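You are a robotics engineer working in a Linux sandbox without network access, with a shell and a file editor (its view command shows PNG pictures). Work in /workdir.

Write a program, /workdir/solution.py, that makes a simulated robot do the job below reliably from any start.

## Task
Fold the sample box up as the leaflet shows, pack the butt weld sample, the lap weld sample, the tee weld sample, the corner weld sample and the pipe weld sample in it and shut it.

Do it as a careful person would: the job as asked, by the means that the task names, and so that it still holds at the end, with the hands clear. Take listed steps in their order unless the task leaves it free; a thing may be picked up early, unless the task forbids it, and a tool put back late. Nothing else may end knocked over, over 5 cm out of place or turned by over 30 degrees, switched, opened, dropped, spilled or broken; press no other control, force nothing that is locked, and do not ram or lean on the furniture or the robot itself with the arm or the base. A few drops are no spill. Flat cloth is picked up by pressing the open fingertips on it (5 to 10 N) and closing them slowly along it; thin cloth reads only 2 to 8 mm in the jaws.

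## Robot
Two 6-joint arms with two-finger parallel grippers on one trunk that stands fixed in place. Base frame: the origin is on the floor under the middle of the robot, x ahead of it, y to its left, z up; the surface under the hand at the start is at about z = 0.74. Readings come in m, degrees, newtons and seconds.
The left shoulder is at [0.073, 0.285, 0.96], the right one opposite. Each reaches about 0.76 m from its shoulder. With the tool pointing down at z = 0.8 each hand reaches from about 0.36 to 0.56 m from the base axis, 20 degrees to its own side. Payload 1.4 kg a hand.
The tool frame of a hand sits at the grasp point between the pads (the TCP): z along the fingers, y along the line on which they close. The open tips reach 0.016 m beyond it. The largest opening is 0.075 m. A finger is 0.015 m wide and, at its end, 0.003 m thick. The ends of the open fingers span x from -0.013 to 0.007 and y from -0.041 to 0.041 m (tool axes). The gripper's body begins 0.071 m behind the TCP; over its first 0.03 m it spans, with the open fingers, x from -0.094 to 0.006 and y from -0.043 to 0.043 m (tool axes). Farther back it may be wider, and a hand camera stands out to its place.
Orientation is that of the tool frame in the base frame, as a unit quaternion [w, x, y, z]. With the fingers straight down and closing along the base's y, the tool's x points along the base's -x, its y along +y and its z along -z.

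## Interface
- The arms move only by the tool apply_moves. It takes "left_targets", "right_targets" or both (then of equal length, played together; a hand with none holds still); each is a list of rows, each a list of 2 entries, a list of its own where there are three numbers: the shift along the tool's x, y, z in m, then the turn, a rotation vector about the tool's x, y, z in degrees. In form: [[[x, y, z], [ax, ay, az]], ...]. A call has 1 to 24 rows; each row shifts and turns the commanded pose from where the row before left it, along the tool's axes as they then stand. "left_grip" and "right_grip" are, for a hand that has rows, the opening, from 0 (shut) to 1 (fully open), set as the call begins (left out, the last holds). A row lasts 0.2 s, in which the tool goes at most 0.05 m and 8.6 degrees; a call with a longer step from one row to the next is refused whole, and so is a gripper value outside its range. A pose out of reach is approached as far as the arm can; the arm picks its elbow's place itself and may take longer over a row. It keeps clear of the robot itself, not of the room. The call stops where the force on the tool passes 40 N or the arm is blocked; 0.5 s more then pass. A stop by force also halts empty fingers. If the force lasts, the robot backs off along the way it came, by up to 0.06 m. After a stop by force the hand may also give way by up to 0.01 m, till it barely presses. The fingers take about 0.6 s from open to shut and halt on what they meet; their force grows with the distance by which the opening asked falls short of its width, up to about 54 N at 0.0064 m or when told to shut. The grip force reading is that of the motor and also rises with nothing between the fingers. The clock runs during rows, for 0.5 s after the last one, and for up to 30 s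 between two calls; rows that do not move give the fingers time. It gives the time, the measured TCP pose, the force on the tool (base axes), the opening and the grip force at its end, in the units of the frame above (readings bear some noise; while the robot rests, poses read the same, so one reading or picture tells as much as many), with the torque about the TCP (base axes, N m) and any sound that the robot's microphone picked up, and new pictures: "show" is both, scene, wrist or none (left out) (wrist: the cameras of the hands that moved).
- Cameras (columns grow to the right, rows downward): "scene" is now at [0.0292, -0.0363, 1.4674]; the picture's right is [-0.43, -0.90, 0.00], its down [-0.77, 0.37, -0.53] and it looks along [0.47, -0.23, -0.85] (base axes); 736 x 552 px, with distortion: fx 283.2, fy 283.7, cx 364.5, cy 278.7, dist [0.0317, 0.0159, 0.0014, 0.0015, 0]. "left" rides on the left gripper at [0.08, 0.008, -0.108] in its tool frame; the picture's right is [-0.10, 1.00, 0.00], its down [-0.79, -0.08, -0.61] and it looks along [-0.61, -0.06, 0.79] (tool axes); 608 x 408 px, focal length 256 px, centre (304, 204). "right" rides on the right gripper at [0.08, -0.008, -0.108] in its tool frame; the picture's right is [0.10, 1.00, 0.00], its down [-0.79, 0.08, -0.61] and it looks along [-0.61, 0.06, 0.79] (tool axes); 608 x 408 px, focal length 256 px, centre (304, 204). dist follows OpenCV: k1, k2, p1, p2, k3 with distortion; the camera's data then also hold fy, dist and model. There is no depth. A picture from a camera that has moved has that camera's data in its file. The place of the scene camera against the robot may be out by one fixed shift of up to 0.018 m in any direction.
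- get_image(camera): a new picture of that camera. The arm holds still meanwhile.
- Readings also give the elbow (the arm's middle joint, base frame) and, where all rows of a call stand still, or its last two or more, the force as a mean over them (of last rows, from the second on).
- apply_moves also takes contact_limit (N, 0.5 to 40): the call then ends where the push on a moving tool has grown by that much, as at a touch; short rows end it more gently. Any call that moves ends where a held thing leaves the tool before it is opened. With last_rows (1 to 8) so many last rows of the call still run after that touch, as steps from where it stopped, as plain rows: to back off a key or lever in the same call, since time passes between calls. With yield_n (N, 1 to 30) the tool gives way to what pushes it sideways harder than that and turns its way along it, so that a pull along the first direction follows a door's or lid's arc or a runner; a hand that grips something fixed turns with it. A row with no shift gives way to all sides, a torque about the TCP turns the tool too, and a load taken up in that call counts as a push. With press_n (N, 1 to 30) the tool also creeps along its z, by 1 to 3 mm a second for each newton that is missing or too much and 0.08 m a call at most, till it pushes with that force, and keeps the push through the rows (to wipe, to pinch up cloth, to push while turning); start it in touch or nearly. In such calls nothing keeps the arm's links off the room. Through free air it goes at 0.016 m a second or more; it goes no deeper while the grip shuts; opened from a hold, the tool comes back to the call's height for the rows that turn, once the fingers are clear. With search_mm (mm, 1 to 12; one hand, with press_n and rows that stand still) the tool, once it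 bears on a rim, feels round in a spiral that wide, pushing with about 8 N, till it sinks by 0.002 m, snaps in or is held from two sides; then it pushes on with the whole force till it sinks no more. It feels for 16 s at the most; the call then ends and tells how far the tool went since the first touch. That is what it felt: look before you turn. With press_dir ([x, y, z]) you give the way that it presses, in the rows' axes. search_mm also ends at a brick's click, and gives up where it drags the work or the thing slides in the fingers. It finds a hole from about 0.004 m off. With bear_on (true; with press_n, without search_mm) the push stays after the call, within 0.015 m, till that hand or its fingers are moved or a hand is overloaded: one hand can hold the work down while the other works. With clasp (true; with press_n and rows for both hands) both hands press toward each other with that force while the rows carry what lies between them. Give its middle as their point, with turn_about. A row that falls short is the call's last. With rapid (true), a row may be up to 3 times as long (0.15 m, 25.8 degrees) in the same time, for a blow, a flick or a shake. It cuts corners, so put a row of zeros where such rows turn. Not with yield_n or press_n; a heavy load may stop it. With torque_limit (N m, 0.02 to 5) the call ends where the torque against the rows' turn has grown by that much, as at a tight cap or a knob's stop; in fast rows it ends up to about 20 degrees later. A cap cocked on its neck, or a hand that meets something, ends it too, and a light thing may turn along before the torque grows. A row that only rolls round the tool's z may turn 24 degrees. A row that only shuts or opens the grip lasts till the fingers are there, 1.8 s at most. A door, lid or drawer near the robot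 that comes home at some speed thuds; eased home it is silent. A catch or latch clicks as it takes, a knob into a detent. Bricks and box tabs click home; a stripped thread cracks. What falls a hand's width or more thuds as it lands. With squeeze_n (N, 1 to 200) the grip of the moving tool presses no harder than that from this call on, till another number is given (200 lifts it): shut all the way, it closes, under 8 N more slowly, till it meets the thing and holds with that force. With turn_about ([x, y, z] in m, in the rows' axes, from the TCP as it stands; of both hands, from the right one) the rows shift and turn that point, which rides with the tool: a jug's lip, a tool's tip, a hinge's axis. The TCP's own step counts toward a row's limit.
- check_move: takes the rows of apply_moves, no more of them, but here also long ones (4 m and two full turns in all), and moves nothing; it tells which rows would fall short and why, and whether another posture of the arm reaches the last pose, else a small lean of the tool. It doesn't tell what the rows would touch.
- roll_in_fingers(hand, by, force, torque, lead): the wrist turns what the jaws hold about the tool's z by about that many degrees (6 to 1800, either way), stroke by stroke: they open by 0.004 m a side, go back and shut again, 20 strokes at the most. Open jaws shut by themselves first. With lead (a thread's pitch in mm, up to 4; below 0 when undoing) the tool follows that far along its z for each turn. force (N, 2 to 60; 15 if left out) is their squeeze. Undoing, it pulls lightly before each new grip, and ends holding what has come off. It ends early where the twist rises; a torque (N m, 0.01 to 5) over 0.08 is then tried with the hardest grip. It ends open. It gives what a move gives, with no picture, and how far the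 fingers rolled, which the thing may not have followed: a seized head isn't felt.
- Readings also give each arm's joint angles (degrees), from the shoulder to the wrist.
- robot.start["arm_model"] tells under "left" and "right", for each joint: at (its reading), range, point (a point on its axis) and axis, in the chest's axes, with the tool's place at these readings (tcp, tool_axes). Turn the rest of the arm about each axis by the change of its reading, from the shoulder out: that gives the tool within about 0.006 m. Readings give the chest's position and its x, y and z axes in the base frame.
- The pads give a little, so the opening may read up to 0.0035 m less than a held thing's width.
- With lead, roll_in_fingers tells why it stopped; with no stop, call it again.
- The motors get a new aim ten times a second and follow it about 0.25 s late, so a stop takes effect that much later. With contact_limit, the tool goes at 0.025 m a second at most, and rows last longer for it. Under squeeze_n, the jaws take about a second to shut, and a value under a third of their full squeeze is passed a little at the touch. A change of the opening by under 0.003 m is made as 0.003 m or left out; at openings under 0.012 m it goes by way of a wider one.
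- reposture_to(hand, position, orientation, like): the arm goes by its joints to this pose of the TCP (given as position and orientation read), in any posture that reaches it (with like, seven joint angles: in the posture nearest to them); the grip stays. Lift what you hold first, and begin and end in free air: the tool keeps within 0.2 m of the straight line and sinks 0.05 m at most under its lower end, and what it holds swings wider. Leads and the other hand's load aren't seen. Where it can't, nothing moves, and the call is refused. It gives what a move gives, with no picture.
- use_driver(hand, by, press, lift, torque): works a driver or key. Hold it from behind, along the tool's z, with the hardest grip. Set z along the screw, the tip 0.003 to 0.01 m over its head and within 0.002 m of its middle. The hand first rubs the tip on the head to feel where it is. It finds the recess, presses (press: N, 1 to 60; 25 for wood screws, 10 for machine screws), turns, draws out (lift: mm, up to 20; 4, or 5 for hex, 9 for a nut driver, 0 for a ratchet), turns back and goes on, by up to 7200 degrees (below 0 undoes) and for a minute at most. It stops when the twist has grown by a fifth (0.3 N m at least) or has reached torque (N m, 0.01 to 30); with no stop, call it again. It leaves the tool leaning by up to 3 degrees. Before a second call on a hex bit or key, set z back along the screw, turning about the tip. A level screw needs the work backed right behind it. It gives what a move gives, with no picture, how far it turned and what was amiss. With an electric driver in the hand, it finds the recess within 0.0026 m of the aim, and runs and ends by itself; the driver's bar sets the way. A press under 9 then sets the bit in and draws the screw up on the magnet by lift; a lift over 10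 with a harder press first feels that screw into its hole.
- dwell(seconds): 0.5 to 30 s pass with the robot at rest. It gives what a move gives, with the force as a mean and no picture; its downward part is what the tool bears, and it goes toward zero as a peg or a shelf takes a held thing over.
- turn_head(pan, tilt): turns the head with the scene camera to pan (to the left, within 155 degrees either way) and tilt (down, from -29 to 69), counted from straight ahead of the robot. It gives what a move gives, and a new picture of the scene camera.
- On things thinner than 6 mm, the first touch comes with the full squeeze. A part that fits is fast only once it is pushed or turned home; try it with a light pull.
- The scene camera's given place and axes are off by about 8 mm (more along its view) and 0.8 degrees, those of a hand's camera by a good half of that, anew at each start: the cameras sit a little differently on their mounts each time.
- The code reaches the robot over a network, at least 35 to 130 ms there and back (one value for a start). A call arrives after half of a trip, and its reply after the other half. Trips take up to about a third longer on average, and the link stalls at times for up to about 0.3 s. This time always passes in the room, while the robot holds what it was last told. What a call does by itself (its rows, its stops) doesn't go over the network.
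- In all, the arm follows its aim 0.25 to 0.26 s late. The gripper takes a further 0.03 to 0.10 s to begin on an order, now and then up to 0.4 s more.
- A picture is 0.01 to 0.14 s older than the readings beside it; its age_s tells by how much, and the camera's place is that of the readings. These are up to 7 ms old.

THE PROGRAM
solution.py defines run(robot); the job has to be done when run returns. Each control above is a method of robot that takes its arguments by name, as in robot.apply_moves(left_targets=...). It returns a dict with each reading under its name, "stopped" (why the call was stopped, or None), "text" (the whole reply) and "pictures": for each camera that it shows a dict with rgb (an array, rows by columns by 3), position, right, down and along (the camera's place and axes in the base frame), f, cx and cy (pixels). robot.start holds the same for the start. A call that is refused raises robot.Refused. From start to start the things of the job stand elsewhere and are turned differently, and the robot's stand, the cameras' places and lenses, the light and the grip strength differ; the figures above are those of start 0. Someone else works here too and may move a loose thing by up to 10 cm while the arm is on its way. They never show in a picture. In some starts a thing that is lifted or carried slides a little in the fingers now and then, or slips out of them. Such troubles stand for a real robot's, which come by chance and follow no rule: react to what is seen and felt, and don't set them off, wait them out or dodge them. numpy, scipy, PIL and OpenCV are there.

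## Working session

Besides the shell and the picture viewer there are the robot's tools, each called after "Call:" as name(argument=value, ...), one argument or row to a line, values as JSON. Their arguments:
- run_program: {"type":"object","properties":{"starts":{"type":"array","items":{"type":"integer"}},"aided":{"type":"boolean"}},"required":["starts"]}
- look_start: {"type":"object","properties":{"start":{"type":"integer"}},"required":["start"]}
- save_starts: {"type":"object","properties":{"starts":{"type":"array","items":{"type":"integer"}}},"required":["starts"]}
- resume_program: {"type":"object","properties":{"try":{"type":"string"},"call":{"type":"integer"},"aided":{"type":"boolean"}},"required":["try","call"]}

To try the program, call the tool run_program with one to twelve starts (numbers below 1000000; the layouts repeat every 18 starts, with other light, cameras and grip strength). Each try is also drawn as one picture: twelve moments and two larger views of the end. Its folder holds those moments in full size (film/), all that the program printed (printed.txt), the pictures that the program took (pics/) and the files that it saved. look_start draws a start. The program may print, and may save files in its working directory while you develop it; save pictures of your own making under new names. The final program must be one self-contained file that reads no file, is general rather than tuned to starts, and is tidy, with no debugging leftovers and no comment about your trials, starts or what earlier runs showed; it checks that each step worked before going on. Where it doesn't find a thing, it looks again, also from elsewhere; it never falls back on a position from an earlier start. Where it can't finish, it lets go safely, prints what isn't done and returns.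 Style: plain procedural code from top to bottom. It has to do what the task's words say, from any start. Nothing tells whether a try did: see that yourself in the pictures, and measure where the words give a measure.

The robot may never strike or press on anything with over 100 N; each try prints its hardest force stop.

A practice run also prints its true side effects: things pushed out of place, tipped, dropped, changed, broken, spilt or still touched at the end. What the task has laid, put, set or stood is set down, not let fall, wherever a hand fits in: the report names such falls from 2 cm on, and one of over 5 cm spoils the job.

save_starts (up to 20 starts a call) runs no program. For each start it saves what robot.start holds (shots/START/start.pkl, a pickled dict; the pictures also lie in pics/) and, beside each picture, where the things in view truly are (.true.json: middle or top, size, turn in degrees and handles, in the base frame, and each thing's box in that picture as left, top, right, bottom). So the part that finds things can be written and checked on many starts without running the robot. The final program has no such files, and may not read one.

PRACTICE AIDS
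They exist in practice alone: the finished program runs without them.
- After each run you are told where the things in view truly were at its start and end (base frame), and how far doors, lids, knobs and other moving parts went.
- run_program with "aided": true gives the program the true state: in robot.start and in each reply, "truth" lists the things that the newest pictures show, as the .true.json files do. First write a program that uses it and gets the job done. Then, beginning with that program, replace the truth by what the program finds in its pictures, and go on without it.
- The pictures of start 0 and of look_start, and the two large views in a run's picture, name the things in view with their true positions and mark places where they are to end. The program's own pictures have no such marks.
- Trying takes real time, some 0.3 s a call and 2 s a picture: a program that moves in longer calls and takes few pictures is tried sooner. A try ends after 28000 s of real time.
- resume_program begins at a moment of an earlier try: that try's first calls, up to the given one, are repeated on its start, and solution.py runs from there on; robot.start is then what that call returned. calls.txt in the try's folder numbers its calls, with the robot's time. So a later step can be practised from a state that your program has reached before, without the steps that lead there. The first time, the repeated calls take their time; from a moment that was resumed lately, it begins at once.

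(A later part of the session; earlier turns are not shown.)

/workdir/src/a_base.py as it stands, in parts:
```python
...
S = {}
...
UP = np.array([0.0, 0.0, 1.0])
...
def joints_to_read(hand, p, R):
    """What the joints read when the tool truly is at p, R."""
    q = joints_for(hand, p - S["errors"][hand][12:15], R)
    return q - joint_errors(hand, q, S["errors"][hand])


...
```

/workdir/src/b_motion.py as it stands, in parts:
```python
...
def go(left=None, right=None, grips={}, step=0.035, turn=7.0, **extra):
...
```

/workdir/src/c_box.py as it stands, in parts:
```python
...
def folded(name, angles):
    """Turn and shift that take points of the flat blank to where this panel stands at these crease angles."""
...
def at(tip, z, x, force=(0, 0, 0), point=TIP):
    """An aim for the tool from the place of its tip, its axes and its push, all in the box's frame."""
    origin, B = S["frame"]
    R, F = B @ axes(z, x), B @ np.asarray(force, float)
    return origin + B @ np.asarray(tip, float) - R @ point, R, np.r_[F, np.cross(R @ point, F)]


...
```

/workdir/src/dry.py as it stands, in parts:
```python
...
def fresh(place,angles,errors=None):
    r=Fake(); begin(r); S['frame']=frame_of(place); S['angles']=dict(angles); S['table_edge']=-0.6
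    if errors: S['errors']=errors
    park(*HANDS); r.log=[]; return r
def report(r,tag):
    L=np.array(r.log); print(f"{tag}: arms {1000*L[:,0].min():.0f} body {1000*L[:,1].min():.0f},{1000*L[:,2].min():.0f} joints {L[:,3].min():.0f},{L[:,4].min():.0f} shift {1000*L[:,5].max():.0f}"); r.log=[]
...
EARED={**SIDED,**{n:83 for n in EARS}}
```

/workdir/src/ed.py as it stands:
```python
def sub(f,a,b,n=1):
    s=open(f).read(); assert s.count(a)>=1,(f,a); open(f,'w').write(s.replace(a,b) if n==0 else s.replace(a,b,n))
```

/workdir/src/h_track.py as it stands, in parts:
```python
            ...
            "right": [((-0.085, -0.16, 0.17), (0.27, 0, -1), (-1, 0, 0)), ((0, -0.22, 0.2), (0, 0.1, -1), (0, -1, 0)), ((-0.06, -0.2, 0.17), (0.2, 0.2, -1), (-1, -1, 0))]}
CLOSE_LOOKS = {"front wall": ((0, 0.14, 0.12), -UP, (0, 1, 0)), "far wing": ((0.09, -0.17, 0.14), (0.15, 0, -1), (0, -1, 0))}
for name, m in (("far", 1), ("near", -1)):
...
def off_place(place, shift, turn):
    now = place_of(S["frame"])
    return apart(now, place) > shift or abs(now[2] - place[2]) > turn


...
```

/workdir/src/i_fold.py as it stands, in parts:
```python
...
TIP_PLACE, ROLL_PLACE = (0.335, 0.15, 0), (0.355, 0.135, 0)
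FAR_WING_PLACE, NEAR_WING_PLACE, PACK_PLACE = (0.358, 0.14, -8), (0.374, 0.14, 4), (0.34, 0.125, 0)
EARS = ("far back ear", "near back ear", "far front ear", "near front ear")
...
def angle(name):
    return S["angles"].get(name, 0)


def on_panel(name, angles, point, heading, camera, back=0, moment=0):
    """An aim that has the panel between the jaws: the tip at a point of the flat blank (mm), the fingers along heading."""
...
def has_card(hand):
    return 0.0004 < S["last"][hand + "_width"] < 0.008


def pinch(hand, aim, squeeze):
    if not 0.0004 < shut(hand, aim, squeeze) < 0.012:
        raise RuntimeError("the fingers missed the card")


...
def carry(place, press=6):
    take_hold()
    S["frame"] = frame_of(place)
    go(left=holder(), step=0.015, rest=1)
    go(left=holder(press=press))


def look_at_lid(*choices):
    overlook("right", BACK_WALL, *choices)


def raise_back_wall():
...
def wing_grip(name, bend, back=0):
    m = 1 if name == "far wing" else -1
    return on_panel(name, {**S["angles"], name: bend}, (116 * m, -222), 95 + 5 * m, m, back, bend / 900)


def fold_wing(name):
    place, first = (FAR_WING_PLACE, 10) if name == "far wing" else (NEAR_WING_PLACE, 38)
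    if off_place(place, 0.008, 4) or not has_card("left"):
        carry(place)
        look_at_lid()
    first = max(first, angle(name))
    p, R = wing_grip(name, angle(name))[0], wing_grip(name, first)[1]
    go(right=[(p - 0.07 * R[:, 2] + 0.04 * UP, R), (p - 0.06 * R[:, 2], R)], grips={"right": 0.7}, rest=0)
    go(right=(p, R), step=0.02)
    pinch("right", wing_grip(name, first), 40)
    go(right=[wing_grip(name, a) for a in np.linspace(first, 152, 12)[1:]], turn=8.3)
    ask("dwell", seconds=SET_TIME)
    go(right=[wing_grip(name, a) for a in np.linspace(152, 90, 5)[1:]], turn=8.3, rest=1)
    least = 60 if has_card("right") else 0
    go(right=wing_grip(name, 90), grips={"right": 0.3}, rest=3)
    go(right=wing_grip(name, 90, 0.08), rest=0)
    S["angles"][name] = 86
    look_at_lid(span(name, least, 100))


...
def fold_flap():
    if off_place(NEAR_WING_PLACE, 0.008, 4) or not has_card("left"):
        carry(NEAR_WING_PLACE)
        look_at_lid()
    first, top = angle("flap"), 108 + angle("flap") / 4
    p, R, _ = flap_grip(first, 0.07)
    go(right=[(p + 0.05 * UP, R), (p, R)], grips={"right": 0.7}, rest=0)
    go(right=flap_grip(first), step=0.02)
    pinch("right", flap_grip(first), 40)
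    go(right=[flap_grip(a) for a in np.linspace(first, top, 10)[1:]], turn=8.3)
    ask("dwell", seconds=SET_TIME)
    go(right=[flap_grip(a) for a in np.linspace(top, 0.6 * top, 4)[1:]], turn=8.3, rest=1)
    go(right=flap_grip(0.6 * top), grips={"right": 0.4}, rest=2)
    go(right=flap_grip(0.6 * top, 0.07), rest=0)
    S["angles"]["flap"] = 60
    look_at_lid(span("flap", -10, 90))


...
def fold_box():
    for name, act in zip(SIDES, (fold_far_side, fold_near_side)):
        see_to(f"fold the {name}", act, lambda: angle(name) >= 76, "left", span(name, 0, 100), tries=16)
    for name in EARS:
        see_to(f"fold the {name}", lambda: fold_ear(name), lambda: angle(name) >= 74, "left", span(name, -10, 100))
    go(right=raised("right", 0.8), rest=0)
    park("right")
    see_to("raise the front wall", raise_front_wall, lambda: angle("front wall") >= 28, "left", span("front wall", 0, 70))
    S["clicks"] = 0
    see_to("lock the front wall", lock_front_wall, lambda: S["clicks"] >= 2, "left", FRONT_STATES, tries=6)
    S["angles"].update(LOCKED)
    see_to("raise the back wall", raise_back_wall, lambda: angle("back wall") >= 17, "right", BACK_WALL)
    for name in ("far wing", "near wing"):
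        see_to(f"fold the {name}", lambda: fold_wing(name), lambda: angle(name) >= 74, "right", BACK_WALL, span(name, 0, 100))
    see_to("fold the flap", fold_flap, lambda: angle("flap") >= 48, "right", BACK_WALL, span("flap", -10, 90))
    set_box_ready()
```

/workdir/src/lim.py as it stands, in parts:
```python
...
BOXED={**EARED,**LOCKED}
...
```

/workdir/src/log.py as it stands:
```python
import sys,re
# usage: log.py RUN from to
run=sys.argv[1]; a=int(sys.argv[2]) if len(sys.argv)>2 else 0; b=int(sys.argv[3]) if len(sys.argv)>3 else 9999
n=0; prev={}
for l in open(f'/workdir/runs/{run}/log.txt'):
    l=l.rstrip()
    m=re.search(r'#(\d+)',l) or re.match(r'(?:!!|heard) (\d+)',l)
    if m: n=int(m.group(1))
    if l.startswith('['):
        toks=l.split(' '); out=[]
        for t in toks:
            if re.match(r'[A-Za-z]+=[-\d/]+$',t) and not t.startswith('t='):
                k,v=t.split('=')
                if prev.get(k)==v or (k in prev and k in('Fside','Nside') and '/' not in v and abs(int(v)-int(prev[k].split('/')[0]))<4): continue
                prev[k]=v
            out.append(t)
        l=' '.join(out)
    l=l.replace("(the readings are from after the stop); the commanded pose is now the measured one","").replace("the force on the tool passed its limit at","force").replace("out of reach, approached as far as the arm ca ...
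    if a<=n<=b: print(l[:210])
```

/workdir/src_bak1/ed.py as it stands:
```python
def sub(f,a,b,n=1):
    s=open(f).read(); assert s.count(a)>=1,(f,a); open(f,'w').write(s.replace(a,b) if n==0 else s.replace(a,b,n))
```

```bash
cd /workdir/src; cat j_pack.py k_shut.py z_run.py dev.py lim.py t20.py
```

```text
def blank_room():
    """How far each cell is from all places that the flat blank takes or passes."""
    start = place_of(S["frame"])
    return room_from_blank([start + share * (FLAT_PLACE - start) for share in np.linspace(0, 1, 7)] + [NEAR_PLACE, WORK_PLACE, (0.335, 0.125, 0), (0.362, 0.135, 0)])


def find_samples():
    """Note the loose samples, looking in more directions where some are missing."""
    found, count = [], len(SAMPLES) - len(S["packed"])
    for heading in (0, -22, 25, 55):
        for sample in sweep_for_samples(heading) if len(found) < count and (heading >= 0 or S["table_edge"] < -0.52) else []:
            if is_loose(sample) and all(apart(sample["foot"], other["foot"]) > 0.035 for other in found):
                found.append(sample)
    S["samples"] = sorted(found, key=lambda sample: -sample["quality"])[:count]


def is_loose(sample):
    """Whether this may be a sample that is yet to be packed, and not a part of the other things on the table."""
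    u, v, _ = S["frame"][1].T @ (sample["foot"] - S["frame"][0])
    packed = angle("front wall") > 60 and abs(u) < 0.095 and abs(v) < 0.08
    return not packed and (sample["foot"][1] < S["sample_side"] or S["bare"][cell_of(sample["foot"])] > 0.015)


def clear_the_way():
    """Set aside every sample that lies on the blank or where it is to go."""
    map_ground(scene_camera())
    S["bare"], S["sample_side"] = distance_to(~S["wood"]), S["frame"][0][1] - 0.17
    find_samples()
    room = blank_room()
    for _ in range(12):
        in_way = [sample for sample in S["samples"] if room[cell_of(sample["foot"])] < 0.04]
        if not in_way:
            return park("right")
        try:
            sample = min(in_way, key=lambda sample: sample["foot"][1])
            pick(sample)
            set_aside(sample, room)
        except MISHAPS as mishap:
            print(f"set a sample aside: {mishap}")
            put_back()
            find_samples()
    raise RuntimeError("could not clear the blank")


def put_back():
    """Take a sample that is still held back to where it lay, or else lower it till it rests; then let go."""
    try:
        if holding():
            set_down(S["hold"]["foot"], S["hold"]["heading"], S["hold"]["tilt"], 0.885 if angle("back wall") else 0.79)
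    except MISHAPS:
        with suppress(*MISHAPS):
            if holding():
                go(right=(np.r_[true_pose("right")[0][:2], TABLE + 0.014], true_pose("right")[1]), step=0.01, contact_limit=12)
    S["hold"] = None
    let_go()


def free_slot(half):
    """The place (u, v) in the box that has the most room for a sample of these half sizes, the corners first."""
    def crowding(slot):
        return sum(max(0, (half + other + [0.01, 0.004] - abs(slot - place)).min()) for place, other in S["packed"])
    edge = 0.066 - half[0]
    return min(np.array([(edge, 0.024), (-edge, 0.024), (edge, -0.033), (-edge, -0.033), (0, -0.004), (0, 0.024), (0, -0.033)]), key=crowding)


def over_box():
    return at([0, -0.05, 0.135], [0.12, sd(22), -cd(22)], [0, -1, 0])


def check_contents():
    """Look into the box: forget each place that turns out empty, and note a sample that lies at none of them."""
    go(right=travel(over_box(), 0.86), show="wrist", rest=3)
    cam = hand_camera("right", S["last"])
    if not see_box("right"):
        raise RuntimeError("the box is not where it was")
    floor = np.mgrid[-0.08:0.081:0.003, -0.06:0.052:0.003].reshape(2, -1).T
    pixels = project(cam, [on_table([u, v, 0.012]) for u, v in floor])
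    steel = floor[map_coordinates(prepare(cam)["tint"], pixels.T[::-1], order=0, mode="nearest") < 0.22]
    S["packed"] = [(place, half) for place, half in S["packed"] if (abs(steel - place) < half + 0.005).all(1).sum() > 15]
    for place, half in S["packed"]:
        steel = steel[(abs(steel - place) > half + 0.014).any(1)]
    if len(steel) > 50 and len(S["packed"]) + len(S["samples"]) < len(SAMPLES):
        S["packed"].append((np.median(steel, axis=0), np.array([0.026, 0.026])))


def put_in_box(sample):
    """Carry the held sample over the lid and set it down in the box."""
    hold = S["hold"]
    go(right=travel(over_box(), 0.885), step=0.03, show="wrist", rest=3)
    check_hold()
    look("right")
    half = np.array([0.025, 0.018] if hold["width"] > 0.042 else [0.018 if hold["width"] < 0.02 else hold["width"] / 2, 0.025])
    slot = free_slot(half)
    foot, heading = on_table([*slot, CARD]), place_of(S["frame"])[2] + 90
    tilts = np.arange(np.clip(hold["tilt"] - 12, 18, 28), 34, 2)
    tilt = next((t for t in tilts if margin("right", *leaning(tip_on(foot, heading, t) + 0.07 * UP, heading, t)) > 4), tilts[-1])
    set_down(foot, heading, tilt, TABLE + 0.075)
    S["packed"].append((slot, half))
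    S["samples"] = [other for other in S["samples"] if other is not sample]
    check_contents()


def take_stock():
    """Find the box and the samples anew, in it and around it."""
    S["samples"] = []
    find_box("right", BACK_WALL)
    set_box_ready()
    check_contents()
    find_samples()


def pack_samples():
    """Put the samples into the box, the handiest first. One that can only be had by its end is first brought nearer."""
    for _ in range(20):
        try:
            if not S["samples"] and len(S["packed"]) < len(SAMPLES):
                take_stock()
            if not S["samples"]:
                break
            sample = min(S["samples"], key=lambda sample: plan_grip(sample)[-1])
            pick(sample)
            if S["hold"]["short"]:
                set_aside(sample, room_from_blank([place_of(S["frame"])]))
            else:
                put_in_box(sample)
        except MISHAPS as mishap:
            print(f"pack a sample: {mishap}")
            put_back()
            S["samples"] = []
    park("right")


TUCK = [0.2, -sd(28), -cd(28)], [-1, 0, 0]
SPAN = 0.072
# The lid's way up and over: the back wall's and the lid's bend, the finger's place on the lid (mm), the hand's pitch and its push (N).
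LIFT = ((14, 0, 120, 20, 0), (30, 0, 110, 22, 0.5), (50, 3, 90, 30, 1), (62, 6, 80, 33, 1))
SWING = ((70, 10, 72, 33, 1), (88, 25, 62, 30, 1.5))
LID_STATES = [{"back wall": wall, "lid": lid} for wall in range(10, 86, 5) for lid in range(0, min(wall + 21, 61), 10)]
LID_STATES += [{"back wall": 88, "lid": lid, "flap": min(lid + 5, 86)} for lid in range(50, 96, 3)]


def on_lid(wall, lid, reach, pitch, push=0, width=0):
    """The right hand's upper fingertip on the lid's outer face, reach (mm) from its crease."""
    R, t = folded("lid", {"back wall": wall, "lid": lid})
    tip = R @ [0, -0.1271 - reach / 1000, -0.002] + t
    return at(tip, [0, cd(pitch), -sd(pitch)], [-1, 0, 0], push * R[:, 2], TIP + [0, width / 2, 0])


def over_corner(lid, push):
    """One right fingertip on the lid and the other behind the upright back wall."""
    return on_lid(90, lid, 62, np.degrees(np.arcsin((0.062 * sd(lid) - 0.003 * cd(lid) + 0.001) / SPAN)), push, SPAN)


def on_front(v, z, push=0, press=0):
    """The shut left fingertips at (v, z) in mm by the front wall."""
    return at([0, v / 1000, z / 1000], *TUCK, [0, -push, -press])


def lid_bend():
    return angle("back wall") + angle("lid")


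def swing_lid():
    """Hold the front wall down and bring the lid over, till its flap hangs above that wall."""
    overlook("right", LID_STATES)
    low = lid_bend() < 70
    if low:
        set_box_ready()
    p, R, _ = on_lid(11, 0, 165, 20) if low else on_lid(45, 0, 80, 33)
    go(right=[raised("right"), (p + [0, -0.03, 0.08], R), (p + [0, -0.02, 0.02], R), (p, R)],
       left=[raised("left"), on_front(100, 90)], grips=dict.fromkeys(HANDS, 0), squeeze_n=30, rest=0)
    go(left=on_front(69, 68), step=0.02, rest=0)
    go(left=on_front(69, 54), step=0.004, rest=0)
    go(left=on_front(69, 57, 0, 8))
    if low:
        go(right=[on_lid(*stage) for stage in LIFT], step=0.012, rest=0)
    go(right=[on_lid(*stage, SPAN) for stage in SWING], grips={"right": SPAN / 0.075}, step=0.01, rest=0)
    go(right=over_corner(42, 1.5), step=0.006)
    go(left=[on_front(72, 62), on_front(115, 70)], rest=0)
    go(right=over_corner(64, 2), left=[on_front(120, 112), on_front(92, 112)], step=0.008)


def shut_lid():
    """Push the flap in behind the front wall, with the finger as a shoehorn, and press the lid home."""
    swing_lid()
    for stage in ((80, 106, 0), (70, 94, 2), (62, 82, 3), (62, 61, 3)):
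        go(left=on_front(*stage), step=0.004)
    go(right=over_corner(80, 5), step=0.003)
    go(left=[on_front(85, 68), on_front(80, 90), on_front(52, 85)], right=over_corner(83, 3), step=0.012)
    go(left=on_front(52, 54, 0, 3), step=0.004)
    ask("dwell", seconds=SET_TIME)
    p, R, _ = over_corner(90, 0)
    go(right=(p - 0.06 * R[:, 2], R), left=on_front(52, 100), step=0.01, rest=0)
    park(*HANDS)
    ask("dwell", seconds=SET_TIME)
    overlook("right", LID_STATES)


def shut_box():
    see_to("shut the lid", shut_lid, lambda: lid_bend() >= 173, "right", LID_STATES)
    park(*HANDS)


def measure_arms():
    for pan in (0, -15, 15):
        try:
            park(*HANDS)
            ask("turn_head", pan=pan, tilt=65)
            return calibrate()
        except MISHAPS as mishap:
            print(f"measure the arms: {mishap}")
            S["errors"] = dict.fromkeys(HANDS, ARM_USUAL)
            let_go()
    raise RuntimeError("could not measure the arms against the blank")


def run(robot):
    begin(robot)
    undone = ["folding the box", "packing the samples", "shutting the box"]
    try:
        measure_arms()
        clear_the_way()
        fold_box()
        undone.remove("folding the box")
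        pack_samples()
        if len(S["packed"]) == len(SAMPLES):
            undone.remove("packing the samples")
        shut_box()
        undone.remove("shutting the box")
    except MISHAPS as mishap:
        print(f"Stopped: {mishap}.")
        put_back()
    print(f"Not done: {', '.join(undone)} ({len(S['packed'])} samples are in)." if undone else "The box is folded, packed and shut.")


import pickle, os, sys, io, traceback


class Tape:
    def __init__(self, robot, resume):
        self.robot, self.Refused, self.n, self.old = robot, robot.Refused, 0, []
        self.start = robot.start
        if resume:
            self.out, sys.stdout = sys.stdout, io.StringIO()
            self.start, old = pickle.load(open(f"/workdir/runs/{resume[0]}/tape.pkl", "rb"))
            self.old = old[:resume[1]]
        self.calls = []

    def __getattr__(self, name):
        def call(**k):
            self.n += 1
            if self.n <= len(self.old):
                was, r = self.old[self.n - 1]
                assert was == name, (self.n, was, name)
                if self.n == len(self.old):
                    sys.stdout = self.out
                    print("=========== resumed at", self.n)
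            else:
                try:
                    r = getattr(self.robot, name)(**k)
                except self.Refused as e:
                    r = str(e)
            self.calls.append((name, r))
            if isinstance(r, str):
                print("!! refused", r[:150])
                raise self.Refused(r)
            if r.get("stopped") or "out of reach" in r["text"]:
                print("!!", self.n, r["stopped"], [l[:160] for l in r["text"].split("\n") if "out of reach" in l])
            if r.get("heard"):
                print("heard", self.n, r["heard"])
            if r.get("truth"):
                TRUTH.update({short(t["name"]): dict(t, call=self.n) for t in r["truth"]})
            r = dict(r)
            if r.get("pictures"):
                r["pictures"] = {k: dict(c) for k, c in r["pictures"].items()}
            return r
        return call


TRUTH = {}


def short(name):
    return name.replace("sample box ", "").replace("left", "far").replace("right", "near").replace("lid flap", "flap").replace("lid wing", "wing").replace(" weld sample", "")


def true_place():
    t = TRUTH["sample box"]
    yaw = t["yaw"] % 360 - 180
    if "lid" in TRUTH and TRUTH["lid"]["call"] == t["call"] and abs(TRUTH.get("back wall", {}).get("now", 9)) < 3:
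        d = np.array(TRUTH["lid"]["centre"]) - t["centre"]
        yaw += ((np.degrees(np.arctan2(d[1], d[0])) + 90 - yaw + 180) % 360 - 180) * 0.7
    return np.array([t["centre"][0], t["centre"][1], yaw])


def abbr(n):
    return n.replace('far ', 'F').replace('near ', 'N').replace(' wall', 'W').replace('front ear', 'fe').replace('back ear', 'be').replace('wall ', '')


def state(tag, hands=()):
    r = S["last"]
    out = f"[{tag}] #{S['robot'].n} t={r['time_s']:.0f}"
    if "frame" in S:
        p = place_of(S["frame"])
        out += f" box=({1000 * p[0]:.0f},{1000 * p[1]:.0f},{p[2]:.1f})"
        if "sample box" in TRUTH:
            d = p - true_place()
            out += f" err=({1000 * d[0]:.0f},{1000 * d[1]:.0f},{d[2]:.1f})" + (f" TILT{TRUTH['sample box']['tilt']}" if TRUTH['sample box']['tilt'] > 1 else "")
    for n in PANELS:
        a, t = S["angles"].get(n, 0), TRUTH.get(n, {}).get("now")
        if abs(a) > 2 or (t and abs(t) > 2):
            out += f" {abbr(n)}={a:.0f}" + (f"/{t:.0f}" if t is not None and abs(t - a) > 2.5 else "")
    for h in hands:
        o, B = S["frame"]
        p, R = true_pose(h)
        cp, cR, _ = S["aim"][h]
        out += f"\n      {h[0]} tip={np.round(B.T @ (p + R @ TIP - o) * 1000, 1)} aim={np.round(B.T @ (cp + cR @ TIP - o) * 1000)} rot={np.round(B.T @ np.degrees(Rot.from_matrix(R @ cR.T).as_rotvec()), 1)} F={np.round(B.T @ r[h + '_wrist_force'], 1)} w={r[h + '_width']} m={margin(h, cp, cR):.0f}"
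    print(out)


def sample_text(s):
    out = f"{s['kind']}({1000 * s['foot'][0]:.0f},{1000 * s['foot'][1]:.0f},{1000 * s['foot'][2] - 740:.0f},y{s['yaw'] % 180:.0f},q{s['quality']:.2f})"
    known = [(apart(TRUTH[n]["centre"], s["foot"]), n) for n in SAMPLES if n in TRUTH]
    if known:
        d, n = min(known)
        out += f"~{n[:3] if n != s['kind'] else ''}{1000 * d:.0f}"
    return out


def show_samples():
    print("  samples", f"edge {S['table_edge']:.3f}", *map(sample_text, S["samples"]))


def spy(name, after):
    inner = globals().get(name)
    if inner is None:
        return

    def outer(*a, **k):
        r = inner(*a, **k)
        after(r, *a, **k)
        return r
    globals()[name] = outer


def spy_agreement(r, cam, frame, angles, only=None):
    if only is None:
        S["q"] = r


spy("agreement", spy_agreement)
spy("see_box", lambda r, hand, *free: state(f"{hand[0]} {'ok' if r else 'BAD'} {S['q'][0]:.0f}/{S['q'][1]:.2f}"))
spy("pick", lambda r, sample: print(f"  pick #{S['robot'].n}", sample_text(sample), {k: round(float(v), 4) for k, v in S["hold"].items() if k != "foot"}))
spy("set_down", lambda r, foot, heading, tilt, height: print(f"  down #{S['robot'].n}", np.round(foot, 3), round(heading), round(tilt)))
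spy("check_contents", lambda r: print("  contents", len(S["packed"]), S.get("steel")))
spy("drag", lambda r, place: print("  dragged to", place))
spy("find_samples", lambda r: show_samples())
spy("calibrate", lambda r: state("cal"))
job = run


def run(robot):
    screen, sys.stdout = sys.stdout, open("log.txt", "w")
    tape = Tape(robot, RESUME)
    try:
        job(tape)
    except Exception:
        traceback.print_exc(file=sys.stdout)
    finally:
        if tape.n <= len(tape.old) and tape.old:
            print(sys.stdout.getvalue()[-1500:], file=tape.out)
        sys.stdout.flush()
        print(open("log.txt").read().splitlines()[-1][:100], file=screen)
        pickle.dump((tape.start, tape.calls), open("tape.pkl", "wb"))
        pickle.dump({k: v for k, v in S.items() if k in ("errors", "scene_fix")}, open("cal.pkl", "wb"))


def restore(robot, run, **angles):
    begin(robot)
    S.update(pickle.load(open(f"/workdir/runs/{run}/cal.pkl", "rb")))
    for hand in HANDS:
        resync(hand)
        anchor(hand)
    park(*HANDS)
    robot.get_image(camera="scene")
    S["angles"] = {n: 89 for n in PANELS if n.endswith(("side", "ear", "wing"))}
    S["angles"].update({"front wall": 88, "wall top": 79, "inner wall": 100}, **angles)
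    S["angles"].update({n: TRUTH[n]["now"] for n in PANELS if "now" in TRUTH.get(n, {})})
    S["frame"] = frame_of(true_place())
    S["table_edge"] = -0.43
exec(open('/workdir/src/dry.py').read())
import inspect
HITS={}
cf=command_for
def command_for(hand,p,R,force):
    q=joints_to_read(hand,p,R); m=np.minimum(q-RANGE[0],RANGE[1]-q); k=int(m.argmin())
    out=cf(hand,p,R,force)
    f=[f for f in inspect.stack(0) if f.function not in ('command_for','play','go','shut','pinch','<listcomp>','<dictcomp>')][0]
    key=(f.function,f.lineno,hand[0]); sh=1000*S['robot'].shift
    old=HITS.get(key,(99,0,0)); HITS[key]=(min(old[0],m[k]),k+1 if m[k]<old[0] else old[1],max(old[2],1000*bo(*chain(hand,np.clip(q,*RANGE))[:2],S['opening'][hand])))
    return out
def flush(tag,lim=4):
    print(tag,'; '.join(f"{k[0]}:{k[1]}{k[2]} j{v[1]} {v[0]:.0f} sh{v[2]:.0f}" for k,v in HITS.items() if v[0]<lim or v[2]>2)); HITS.clear()
def look(*a): pass
def overlook(hand,*c):
    o=([CLOSE_LOOKS[name] for options in c for name in options[0] if name in CLOSE_LOOKS] + OUTLOOKS[hand])[0]
    go(**{hand: [raised(hand), at(*o)]})
BOXED={**EARED,**LOCKED}
def all_steps():
    r=fresh(FLAT_PLACE,{}); fold_far_side(); flush('far')
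    r=fresh(FLAT_PLACE,{'far side':50}); fold_far_side(); flush('far2')
    r=fresh(NEAR_PLACE,{'far side':84,'near side':30}); fold_near_side(); flush('near')
    r=fresh(WORK_PLACE,{'far side':84,'near side':70}); fold_near_side(); flush('near2')
    r=fresh(WORK_PLACE,SIDED)
    for n in EARS: fold_ear(n); flush(n)
    r=fresh(WORK_PLACE,EARED); raise_front_wall(); flush('raise front')
    r=fresh(ROLL_PLACE,{**EARED,'front wall':38}); roll_front_wall(); flush('roll')
    r=fresh(ROLL_PLACE,BOXED); raise_back_wall(); flush('back')
    for bw in (17,22,27):
        r=fresh(FAR_WING_PLACE,{**BOXED,'back wall':bw}); carry(FAR_WING_PLACE); HITS.clear(); fold_wing('far wing'); flush(f'far wing {bw}'); fold_wing('near wing'); flush(f'near wing {bw}'); fold_flap(); flush(f'flap {bw}')
    for pl in (PACK_PLACE,(0.355,0.135,-5),(0.33,0.115,5)):
        r=fresh(pl,{**BOXED,'back wall':18,'flap':58}); set_box_ready=lambda:0; shut_lid(); flush('shut')
if __name__=='__main__' and len(sys.argv)>1 and sys.argv[1]=='all': all_steps()
exec(open('/workdir/src/lim.py').read())
import itertools
def wg(bend,heading,back=0): return on_panel('near wing', {**S["angles"], 'near wing': bend}, (-116, -222), heading, -1, back)
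res=[]
r=fresh(NEAR_WING_PLACE,BOXED)
for y,yaw,hd,first in itertools.product((0.16,0.18,0.2),(4,7,10,13),(72,78,84),(42,50)):
    m=99; b=1; low=1; x=0.39-0.25*sd(yaw)
    for bw in (18,26):
        S['frame']=frame_of((x,y,yaw)); S['angles']={**BOXED,'back wall':bw}
        p,R=wg(0,hd)[0],wg(first,hd)[1]; Z=wg(0,90)[1][:,2]
        for q,Q,w in [(p-0.048*Z,R,0.064),(p,R,0.064)]+[(*wg(a,hd)[:2],0.003) for a in (first,70,90,120,152)]+[(*wg(90,hd,0.06)[:2],0.02)]:
            j=joints_to_read('right',q,Q); m=min(m,np.minimum(j-RANGE[0],RANGE[1]-j).min())
            c=model.hand_cloud('right',q,Q,w); b=min(b,model.body_gap(c)); low=min(low,(q+Q@[0.08,-0.008,-0.108])[2]-0.022-TABLE)
    res.append((min(m,1000*b*0.6,1000*low+8),1000*x,1000*y,yaw,hd,first,round(m),round(1000*b),round(1000*low)))
for x in sorted(res)[::-1][:10]: print(np.round(x))
```

```bash
cd /workdir/src; cat dry.py w.py t13.py; ls ../runs | tail -14; python3 log.py 061_start1 | tail -40
```

```text
exec(open('/workdir/src/w.py').read())
import model
class Fake:
    Refused=ValueError
    def __init__(self,run='054_start16'):
        self.start=dict(start(9)); self.log=[]; self.w={h:0.075 for h in HANDS}
    def apply_moves(self,**k):
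        r=dict(self.start,stopped=None,text='',pictures={})
        tr={}
        for h in HANDS:
            if h+'_grip' in k: self.w[h]=max(0.075*k[h+'_grip'],0.0025)
            p,R=S['cmd'][h]; tr[h]=[]
            for d,a in k.get(h+'_targets',[]):
                p,R=p+R@d,R@Rot.from_rotvec(np.radians(a)).as_matrix(); tr[h].append((p,R))
            tr[h]=tr[h] or [(p,R)]
            r[h+'_position']=list(p); r[h+'_orientation']=list(np.roll(Rot.from_matrix(R).as_quat(),1)); r[h+'_width']=self.w[h]; r[h+'_finger_force']=50
        for i in range(0,max(map(len,tr.values())),1):
            P={h:tr[h][min(i,len(tr[h])-1)] for h in HANDS}
            c={h:model.hand_cloud(h,*P[h],self.w[h]) for h in HANDS}
            self.log.append([model.gap(c['left'],c['right'])[0] if i%2==0 else 1]+[model.body_gap(c[h]) for h in HANDS]+[margin(h,*P[h]) for h in HANDS]+[self.shift]); self.shift=0
        self.start=r
        return r
    def dwell(self,**k): return self.start
    shift=0
bo=body_overlap
def body_overlap(*a):
    v=bo(*a); S['robot'].shift=max(S['robot'].shift,v); return v
def see_box(hand,*a): return True
def bring_to(*a): pass
def fresh(place,angles,errors=None):
    r=Fake(); begin(r); S['frame']=frame_of(place); S['angles']=dict(angles); S['table_edge']=-0.6
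    if errors: S['errors']=errors
    park(*HANDS); r.log=[]; return r
def report(r,tag):
    L=np.array(r.log); print(f"{tag}: arms {1000*L[:,0].min():.0f} body {1000*L[:,1].min():.0f},{1000*L[:,2].min():.0f} joints {L[:,3].min():.0f},{L[:,4].min():.0f} shift {1000*L[:,5].max():.0f}"); r.log=[]
SIDED={'far side':84,'near side':80}
EARED={**SIDED,**{n:83 for n in EARS}}
import sys,glob,pickle,json,time,os
sys.path.insert(0,'/workdir/dev')
from tp import tape,shots,sheet,bgr,label
for f in sorted(glob.glob('/workdir/src/[a-n]_*.py')): exec(compile(open(f).read(),f,'exec'))
exec(open('/workdir/dev/err9.py').read())
def things(r=None):
    return {t["name"].replace("sample box ", "").replace("left","far").replace("right","near").replace("lid flap","flap").replace("lid wing","wing"): t for t in (r or S["last"]).get("truth", [])}
def true_frame(r=None):
    T = things(r); t = T["sample box"]; yaw = t["yaw"] - 180
    if "lid" in T and abs(T.get("back wall", {}).get("now", 9)) < 3:
        d = np.array(T["lid"]["centre"]) - t["centre"]
        yaw = (yaw + ((np.degrees(np.arctan2(d[1], d[0])) + 90 - yaw + 180) % 360 - 180) * 0.7)
    return np.array([t["centre"][0], t["centre"][1], 0.74]), rot(UP, yaw)
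def start(s):
    st=pickle.load(open(f'/workdir/shots/{s}/start.pkl','rb')); st['truth']=json.load(open(f'/workdir/shots/{s}/pics/000_scene.true.json'))['things']
    return st
def truth_states(run):
    st,calls=tape(run); ang={}; out={}; fr=None
    for i,(n,r) in enumerate(calls):
        if isinstance(r,dict) and r.get('pictures'):
            T=things(r); ang.update({n:t['now'] for n,t in T.items() if n in PANELS and 'now' in t})
            if 'sample box' in T: fr=true_frame(r)
            out[i+1]=(r,fr,dict(ang))
    return out
COL={0:(0,0,255),1:(255,0,255),2:(255,0,0),3:(0,255,0),4:(255,255,0)}
def draw(cam,frame,angles,k=1.2,tag=''):
    im=cv2.resize(bgr(cam),None,fx=k,fy=k,interpolation=cv2.INTER_CUBIC)
    sc=scan_marks(cam,frame,angles,0.002)
    for p,l,c in zip(sc['pixels'],sc['look'],sc['clear']):
        if c: cv2.circle(im,tuple(np.int32(((p+0.5)*k-0.5)*16)),18,COL[l],-1,cv2.LINE_AA,4)
    return label(im,tag)
def camera(r,k):
    c=prepare(r['pictures'][k])
    return c if k=='scene' else hand_camera(k,r)
def diff(f,fr):
    d=1000*(f[0]-fr[0]); w=np.degrees(Rot.from_matrix(f[1]@fr[1].T).as_rotvec())
    return f"{d[0]:5.1f}{d[1]:6.1f}{d[2]:5.1f} y{w[2]:4.1f}"
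exec(open('/workdir/src/w.py').read())
run=sys.argv[1]; S.update(pickle.load(open(f'/workdir/runs/{run}/cal.pkl','rb')))
st,calls=tape(run); hands=[h for h in HANDS if h[0] in sys.argv[4]]
for i in range(int(sys.argv[2]),int(sys.argv[3])+1):
    r=calls[i-1][1]; T=things(r)
    if 'sample box' in T: fr=true_frame(r)
    if 'left_width' not in r: continue
    o=f"{i} t{r['time_s']:.1f} box {1000*fr[0][0]:.0f},{1000*fr[0][1]:.0f},{(place_of(fr)[2]):.1f}"+''.join(f" {n[:6]}={T[n]['now']:.0f}" for n in sys.argv[5:] if n in T)
    for h in hands:
        p,R=true_pose(h,r); tip=p+R@TIP
        o+=f" | {h[0]} inbox {np.round(1000*fr[1].T@(tip-fr[0]),0)} F{np.round(r[h+'_wrist_force'],0)} w{1000*r[h+'_width']:.0f}"
    print(o)
060_start6
060_start8
061_start0
061_start1
061_start11
061_start14
061_start15
061_start2
061_start3
061_start4
061_start5
061_start6
061_start7
061_start8
[l ok 209/0.81] #160 t=425 box=(337,136,-0.3) err=(-8,2,0.8) Ffe=84 Nside=85/82
[l ok 277/0.68] #169 t=449 box=(338,135,-0.4) err=(-7,1,0.7) Nfe=87/84
[l ok 145/0.66] #182 t=484 box=(351,139,-0.6) err=(-8,2,0.4) frontW=40 Nfe=87/83
[l ok 198/0.58] #207 t=532 box=(350,138,-0.2) err=(-8,1,0.8) frontW=89 top=70 innerW=108 Fside=87 Ffe=84/90 Nside=92 Nfe=87 Nbe=81
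heard 212 click, click
[l ok 196/0.57] #215 t=549 box=(350,137,-0.1) err=(-9,-0,0.9) top=80 innerW=100
[r ok 208/0.48] #226 t=578 box=(351,137,-6.8) err=(-5,0,1.2) TILT5 backW=15/10 Fside=84/88 Fbe=78/85 Nbe=81/84
!! 229 None ['left hand OOR: row 7 (row 7: the arm would meet the other arm; short by 0.008 m and 4.0 degrees)']
raise the back wall: a pose was out of reach
!! 231 None ['left hand OOR: row 3 (row 3: the arm would meet the other arm; short by 0.014 m and 0.0 degrees)']
!! 232 None ['left hand OOR: row 1 (row 1: the arm would meet the other arm; short by 0.03 m and 1.0 degrees)']
!! 233 None ['right hand OOR: row 1 (row 1: the arm would meet the other arm; short by 0.008 m and 2.0 degrees)']
[r ok 275/0.61] #238 t=599 box=(331,138,-0.6) err=(-7,0,0.4) backW=20/16 lid=0/4 Fside=83/89 Fbe=78
[r ok 265/0.65] #244 t=612 box=(361,138,-8.3) err=(-7,0,-0.3) backW=19/16 Fside=80/89
[r ok 196/0.53] #253 t=638 box=(360,141,-7.4) err=(-8,2,0.6) backW=19 lid=0 Fside=77/89 Fwing=86
[r ok 281/0.65] #256 t=646 box=(374,139,4.1) err=(-8,1,0.1) backW=18 Fside=80/89
fold the near wing: the fingers missed the card
[r ok 291/0.63] #272 t=680 box=(384,149,6.4) err=(-8,-0,0.4) backW=18/14 lid=0/4 Fside=84/88 Nside=88
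[l ok 123/0.39] #280 t=700 box=(349,130,3.4) err=(-7,-9,0.4) backW=18/4
  dragged to [0.335 0.135 0.   ]
[r ok 278/0.66] #286 t=712 box=(371,148,3.9) err=(-7,0,-0.1) backW=5 Fside=84/89
!! 288 stopped in row 4 (right hand): force 43 N  ['right hand OOR: row 4 (row 4: joint 6 at its end (1 is at the shoulder); short by 0.004 m and 6.0 degrees)']
!! 289 None ['right hand OOR: row 2 (row 2: joint 6 at its end (1 is at the shoulder); short by 0.027 m and 6.0 degrees)']
fold the near wing: a pose was out of reach
!! 295 None ["right hand OOR: row 8 (row 8: the arm would meet the robot's body; short by 0.007 m and 1.0 degrees)"]
[r ok 295/0.66] #300 t=741 box=(404,139,-2.5) err=(-7,-0,0.5) backW=8 Fside=82/89
[l ok 191/0.57] #310 t=768 box=(342,139,-0.7) err=(-8,3,0.3) backW=8/3 Fside=88
  dragged to [0.335 0.135 0.   ]
[r ok 257/0.61] #316 t=781 box=(371,136,3.8) err=(-7,1,0.8) backW=4
!! 317 None ['right hand OOR: row 22 (row 22: joint 6 at its end (1 is at the shoulder); short by 0.003 m and 6.0 degrees)']
fold the near wing: a pose was out of reach
!! 323 stopped in row 10 (right hand): force 40 N  ['right hand OOR: row 10 (row 10: joint 6 at its end (1 is at the shoulder); short by 0.002 m and 4.0 degrees)']
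!! 324 None ['right hand OOR: row 1 (row 1: joint 6 at its end (1 is at the shoulder); short by 0.02 m and 5.0 degrees)']
[r ok 294/0.63] #329 t=808 box=(371,136,3.8) err=(-7,1,0.8) Fside=86/89 Nwing=-3/1
[r ok 261/0.64] #335 t=821 box=(370,136,2.9) err=(-5,-1,-0.1) backW=5 Fside=85/89
!! 336 None ['right hand OOR: row 21 (row 21: joint 6 at its end (1 is at the shoulder); short by 0.003 m and 4.0 degrees)']
fold the near wing: a pose was out of reach
!! 342 None ['right hand OOR: row 5 (row 5: joint 6 at its end (1 is at the shoulder); short by 0.01 m and 7.0 degrees)']
Stopped: could not fold the near wing.
Not done: folding the box, packing the samples, shutting the box (0 samples are in).
```

```bash
cd /workdir/src; cat > /tmp/e1.py <<'EOF'
from ed import sub
sub('i_fold.py','''FAR_WING_PLACE, NEAR_WING_PLACE, PACK_PLACE = (0.358, 0.14, -8), (0.374, 0.14, 4), (0.34, 0.125, 0)''','''WING_PLACES = {"far wing": (0.358, 0.14, -8), "near wing": (0.372, 0.165, 4)}
FLAP_PLACE, PACK_PLACE = (0.374, 0.14, 4), (0.34, 0.125, 0)''')
sub('i_fold.py','''    carry(FAR_WING_PLACE)
    S["angles"]["back wall"] = 25
    look_at_lid()
''','''    carry(WING_PLACES["far wing"])
    S["angles"]["back wall"] = 25
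    look_at_lid()


def present_lid(place):
    """Hold the box at this place, with room for a finger under its lid."""
    for _ in range(3):
        if angle("back wall") < 14:
            raise_back_wall()
        if off_place(place, 0.008, 4) or not has_card("left"):
            carry(place)
            look_at_lid()
        if angle("back wall") >= 14:
            return
    raise RuntimeError("the lid lies too low")
''')
sub('i_fold.py','(116 * m, -222), 95 + 5 * m, m, back, bend / 900)','(114 * m, -222), 92 + 8 * m, m, back, bend / 900)')
sub('i_fold.py','''    place, first = (FAR_WING_PLACE, 10) if name == "far wing" else (NEAR_WING_PLACE, 38)
    if off_place(place, 0.008, 4) or not has_card("left"):
        carry(place)
        look_at_lid()
    first = max(first, angle(name))
    p, R = wing_grip(name, angle(name))[0], wing_grip(name, first)[1]
    go(right=[(p - 0.07 * R[:, 2] + 0.04 * UP, R), (p - 0.06 * R[:, 2], R)], grips={"right": 0.7}, rest=0)
    go(right=(p, R), step=0.02)
    pinch(''','''    present_lid(WING_PLACES[name])
    first = max(angle(name), 10 if name == "far wing" else 50)
    p, R = wing_grip(name, angle(name))[0], wing_grip(name, first)[1]
    behind = p - 0.05 * S["frame"][1] @ folded("lid", S["angles"])[0][:, 1]
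    go(right=[(behind + 0.05 * UP, wing_grip(name, first + 20)[1]), (behind, R)], grips={"right": 0.8}, rest=1)
    go(right=(p, R), step=0.02)
    go(right=(p, R), grips={"right": 0.3}, rest=1)
    pinch(''')
sub('i_fold.py','go(right=wing_grip(name, 90, 0.08), rest=0)','go(right=wing_grip(name, 90, 0.06), rest=0)')
sub('i_fold.py','''    if off_place(NEAR_WING_PLACE, 0.008, 4) or not has_card("left"):
        carry(NEAR_WING_PLACE)
        look_at_lid()
''','''    present_lid(FLAP_PLACE)
''')
sub('i_fold.py','''    for name in ("far wing", "near wing"):''','''    for name in WING_PLACES:''')
sub('h_track.py','"front wall": ((0, 0.14, 0.12), -UP, (0, 1, 0))','"front wall": ((0, 0.135, 0.112), -UP, (0, 1, 0))')
EOF
python3 /tmp/e1.py 2>&1 || (cp /tmp/e1.py . && python3 e1.py && rm e1.py); sed -i "s/fresh(FAR_WING_PLACE/fresh(WING_PLACES['far wing']/; s/carry(FAR_WING_PLACE)/carry(WING_PLACES['far wing'])/" lim.py; python3 lim.py all
```

```text
Traceback (most recent call last):
  File "/tmp/e1.py", line 1, in <module>
    from ed import sub
ModuleNotFoundError: No module named 'ed'
far 
far2 
near 
near2 
far back ear 
near back ear 
far front ear 
near front ear 
raise front raise_front_wall:187l j4 3 sh0; overlook:17l j4 -1 sh0
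roll 
back 
far wing 17 
near wing 17 
flap 17 
far wing 22 
near wing 22 
flap 22 
far wing 27 
near wing 27 
flap 27 
shut 
shut 
shut 
```

```bash
cd /workdir/src; cat > t21.py <<'EOF'
exec(open('/workdir/src/lim.py').read())
r=fresh(ROLL_PLACE,EARED)
for o in [CLOSE_LOOKS['front wall'],((0,0.14,0.12),-UP,(0,1,0))]:
    print(joints_to_read('left',*at(*o)[:2]))
g=on_panel("far side", {"far side": 88}, (110, 30), 158, -1, 0.07)
print(g[0],joints_to_read('left',*g[:2]),joints_to_read('left',np.r_[g[0][:2],0.88],g[1]))
for bw in (16,22,27):
    r=fresh(WING_PLACES['far wing'],{**BOXED,'back wall':bw}); carry(WING_PLACES['far wing']); r.log=[]; fold_wing('far wing'); report(r,'far'); fold_wing('near wing'); report(r,'near'); fold_flap(); report(r,'flap')
EOF
python3 t21.py; python3 log.py 061_start14 | tail -32
```

```text
[-14.0819  13.4608 116.0405  50.5265   0.0825  75.9181]
[-13.1647  12.4781 115.2598  52.2925   0.0828  76.8353]
[0.4498 0.1328 0.8396] [-34.4094  60.3403  52.8502  80.9626  17.1443  53.8244] [-34.4094  58.805   46.533   88.8151  17.1443  53.8244]
far: arms 116 body 58,66 joints 27,14 shift 0
near: arms 117 body 63,18 joints 24,10 shift 0
flap: arms 93 body 64,69 joints 25,14 shift 0
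far: arms 116 body 58,94 joints 27,20 shift 0
near: arms 117 body 63,19 joints 24,11 shift 0
flap: arms 93 body 64,67 joints 25,20 shift 0
far: arms 116 body 58,114 joints 27,19 shift 0
near: arms 117 body 63,22 joints 24,14 shift 0
flap: arms 86 body 64,70 joints 25,26 shift 0
[r ok 127/0.44] #339 t=855 box=(342,125,-2.3) err=(-3,-1,-0.3)
  contents 1 None
  pick #345 corner(447,-249,10,y12,q0.76)~9 {'heading': 372.0, 'tilt': 20.0, 'short': 0.0, 'width': 0.0272}
[r ok 120/0.46] #346 t=876 box=(342,125,-2.5) err=(-3,-1,-0.5)
  down #351 [0.29  0.151 0.743] 87 18
[r ok 123/0.42] #352 t=888 box=(343,124,-2.7) err=(-1,-2,-0.7) Fside=86/89
  contents 2 None
  pick #360 pipe(525,-294,10,y0,q0.73)~6 {'heading': 0.0, 'tilt': 20.0, 'short': 0.0, 'width': 0.0332}
[r ok 116/0.44] #361 t=915 box=(341,125,-2.5) err=(-3,-1,-0.5)
  down #366 [0.389 0.09  0.743] 87 18
[r ok 115/0.41] #367 t=926 box=(342,124,-2.7) err=(-2,-2,-0.7) Fside=85/89
  contents 3 None
  pick #373 butt(278,-290,0,y138,q0.97)~7 {'heading': 318.0, 'tilt': 12.0, 'short': 0.0, 'width': 0.028}
[r ok 109/0.43] #375 t=948 box=(340,125,-2.4) err=(-4,-1,-0.4) Fside=86/89
  down #380 [0.286 0.094 0.743] 88 18
[r ok 125/0.43] #381 t=959 box=(341,125,-3.4) err=(-2,-1,-0.4) Fside=85/89 Nside=92/89
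  contents 4 None
  pick #386 tee(662,-293,0,y90,q0.92)~7 {'heading': 360.0, 'tilt': 28.0, 'short': 0.0, 'width': 0.0496}
[r ok 122/0.53] #388 t=980 box=(340,125,-3.5) err=(-3,-1,-0.5) Fside=86/89
  down #393 [0.338 0.092 0.743] 87 18
[r ok 130/0.46] #394 t=991 box=(340,125,-3.3) err=(-3,-1,-0.3) Fside=85/89
  contents 5 None
[r ok 188/0.48] #396 t=998 box=(340,124,-3.4) err=(-3,-2,-0.4) backW=24 Fside=91/89 Nside=93/89
[r ok 130/0.45] #417 t=1056 box=(340,133,-3.0) err=(-3,-1,-1.0) backW=47 lid=42 flap=55/63 Fside=86/89 Fbe=80/86 Nside=92/89
[r ok 129/0.43] #418 t=1060 box=(340,133,-2.7) err=(-3,-1,-0.7) backW=48 lid=43 Fside=84/89
[r ok 128/0.44] #438 t=1114 box=(339,132,-2.6) err=(-4,-4,-0.6) backW=50 lid=40 Nside=93/89
[r ok 129/0.44] #439 t=1117 box=(341,132,-2.6) err=(-2,-4,-0.6) backW=49 Fside=85/89 Nside=92/89
[r ok 134/0.45] #459 t=1171 box=(340,135,-2.4) err=(-3,-1,-0.4) backW=48 lid=43/41 flap=55/64 Fside=84/89
[r ok 136/0.45] #460 t=1174 box=(339,133,-2.1) err=(-4,-3,-0.1) backW=49 lid=41 Fside=85/89
[r ok 131/0.46] #480 t=1228 box=(339,132,-2.3) err=(-4,-5,-0.3) backW=50 lid=40 Nside=93/89
Stopped: could not shut the lid.
Not done: shutting the box (5 samples are in).
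```

```bash
cd /workdir/src; python3 -c "
from ed import sub
sub('h_track.py','((0, 0.135, 0.112), -UP','((0, 0.14, 0.12), -UP')"; python3 t13.py 061_start14 396 417 lr "back wall" lid flap; echo; python3 log.py 061_start7 | tail -4;  python3 log.py 061_start5 | tail -4; ls ../runs/061_start14 ../runs/061_start14/film
```

```text
396 t998.0 box 343,126,-3.0 back w=22 lid=-1 flap=59 | l inbox [-84. 231. 194.] F[ 0. -0. -0.] w26 | r inbox [ -93. -163.  168.] F[-1. -1. -1.] w60
397 t1005.7 box 343,126,-3.0 lid=-1 flap=59 | l inbox [-4. 98. 87.] F[0. 1. 1.] w0 | r inbox [ -17. -295.   40.] F[-1.  0.  0.] w0
398 t1006.8 box 343,126,-3.0 lid=-1 flap=59 | l inbox [-10.  65.  67.] F[ 0. -0.  0.] w0 | r inbox [  -9. -294.   36.] F[ 0. -0.  0.] w0
399 t1008.2 box 343,126,-3.0 lid=-1 flap=59 | l inbox [-5. 65. 57.] F[-1.  1.  5.] w0 | r inbox [  -9. -294.   36.] F[1. 0. 0.] w0
400 t1009.7 box 343,126,-3.0 lid=-1 flap=59 | l inbox [-7. 66. 54.] F[-0. -1.  9.] w0 | r inbox [  -9. -294.   36.] F[-0. -0.  1.] w0
401 t1014.2 box 343,128,-3.0 back w=60 lid=6 flap=59 | l inbox [-9. 63. 52.] F[ 1. -1.  6.] w0 | r inbox [  -5. -137.  122.] F[-1. -1. -2.] w0
402 t1016.9 box 343,128,-3.0 back w=90 lid=10 | l inbox [-9. 63. 52.] F[ 1. -0.  6.] w0 | r inbox [ -7. -82.  78.] F[-0. -2.  1.] w72
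403 t1018.8 box 343,128,-3.0 back w=90 lid=32 | l inbox [-9. 63. 51.] F[ 2. -1.  7.] w0 | r inbox [ -4. -63.  73.] F[-2. -4.  3.] w72
404 t1020.3 box 343,129,-3.0 back w=90 lid=32 | l inbox [  3. 111.  69.] F[-1. -0.  0.] w0 | r inbox [ -3. -63.  73.] F[-2. -4.  2.] w72
405 t1023.4 box 343,129,-3.0 back w=90 lid=56 flap=59 | l inbox [ -4.  86. 113.] F[1. 0. 0.] w0 | r inbox [ -4. -54.  63.] F[-1. -2.  3.] w72
406 t1025.2 box 343,129,-3.0 back w=90 lid=56 flap=67 | l inbox [ -5.  78. 103.] F[1. 2. 1.] w0 | r inbox [ -4. -54.  63.] F[-2. -2.  3.] w72
407 t1027.1 box 343,129,-3.0 back w=90 lid=56 flap=90 | l inbox [-5. 65. 90.] F[-0.  3.  0.] w0 | r inbox [ -4. -54.  63.] F[-1. -4.  5.] w72
408 t1029.0 box 343,129,-3.0 back w=90 lid=57 flap=107 | l inbox [-5. 53. 82.] F[0. 3. 1.] w0 | r inbox [ -4. -55.  62.] F[-2. -2.  3.] w72
409 t1031.2 box 343,129,-3.0 back w=85 lid=68 flap=103 | l inbox [-6. 51. 62.] F[0. 3. 1.] w0 | r inbox [ -4. -56.  58.] F[-1. -1.  1.] w72
410 t1033.2 box 343,129,-3.0 back w=90 lid=64 flap=110 | l inbox [-6. 52. 57.] F[ 1.  2. -2.] w0 | r inbox [ -4. -53.  58.] F[-2. -6.  9.] w72
411 t1035.8 box 343,134,-2.0 back w=90 lid=60 flap=91 | l inbox [-5. 66. 70.] F[ 0.  5. -4.] w0 | r inbox [ -5. -54.  61.] F[ -1. -10.  13.] w72
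412 t1038.5 box 343,134,-2.0 back w=88 lid=71 flap=106 | l inbox [-6. 55. 44.] F[2. 2. 3.] w0 | r inbox [ -4. -52.  55.] F[-0. -2.  4.] w72
413 t1043.2 box 343,134,-2.0 back w=88 lid=71 flap=107 | l inbox [-6. 55. 44.] F[1. 2. 2.] w0 | r inbox [ -4. -52.  54.] F[-0. -2.  5.] w72
414 t1045.0 box 343,134,-2.0 back w=75 lid=51 flap=63 | l inbox [-1. 42. 99.] F[-0.  1. -0.] w0 | r inbox [ -6. -85.  89.] F[ 1.  1. -1.] w72
415 t1048.3 box 343,134,-2.0 flap=63 | l inbox [-81. 220. 194.] F[ 1.  0. -0.] w0 | r inbox [ -58. -464.  192.] F[ 0.  0. -0.] w72
416 t1053.0 box 343,134,-2.0 flap=63 | l inbox [-83. 222. 195.] F[ 0.  0. -1.] w0 | r inbox [ -59. -468.  193.] F[-0.  0. -0.] w72
417 t1056.3 box 343,134,-2.0 back w=49 lid=40 flap=63 | l inbox [-83. 223. 196.] F[ 0. -1. -1.] w0 | r inbox [ -94. -170.  167.] F[-0. -2. -1.] w72

[r ok 209/0.49] #370 t=935 box=(347,123,-1.5) err=(-3,0,0.5) backW=13
[r BAD 90/0.22] #391 t=992 box=(347,123,-1.5) err=(-2,0,0.5) backW=13/88 lid=1/93 flap=56/87 Fbe=79/90 Nbe=80/90
[r ok 91/0.38] #392 t=997 box=(348,111,-1.4) err=(-1,-12,0.6) backW=92/88 lid=88/93 flap=86
The box is folded, packed and shut.
[r ok 227/0.52] #355 t=864 box=(341,128,-3.9) err=(-4,-4,0.1) Fside=86/89
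[r BAD 90/0.27] #376 t=919 box=(341,128,-3.9) err=(-4,-4,0.1) backW=12/90 lid=0/90 flap=57/90 Fbe=78/90 Nbe=81/90
[r ok 89/0.39] #377 t=924 box=(342,120,-3.6) err=(-3,-12,0.4) backW=91 lid=88 flap=86/90
The box is folded, packed and shut.
../runs/061_start14:
cal.pkl
calls.txt
film
film.png
log.txt
pics
printed.txt
solution.py
tape.pkl

../runs/061_start14/film:
00_0s.png
01_41s.png
02_85s.png
03_145s.png
04_219s.png
05_300s.png
06_416s.png
07_576s.png
08_711s.png
09_860s.png
10_1007s.png
11_1238s.png
```

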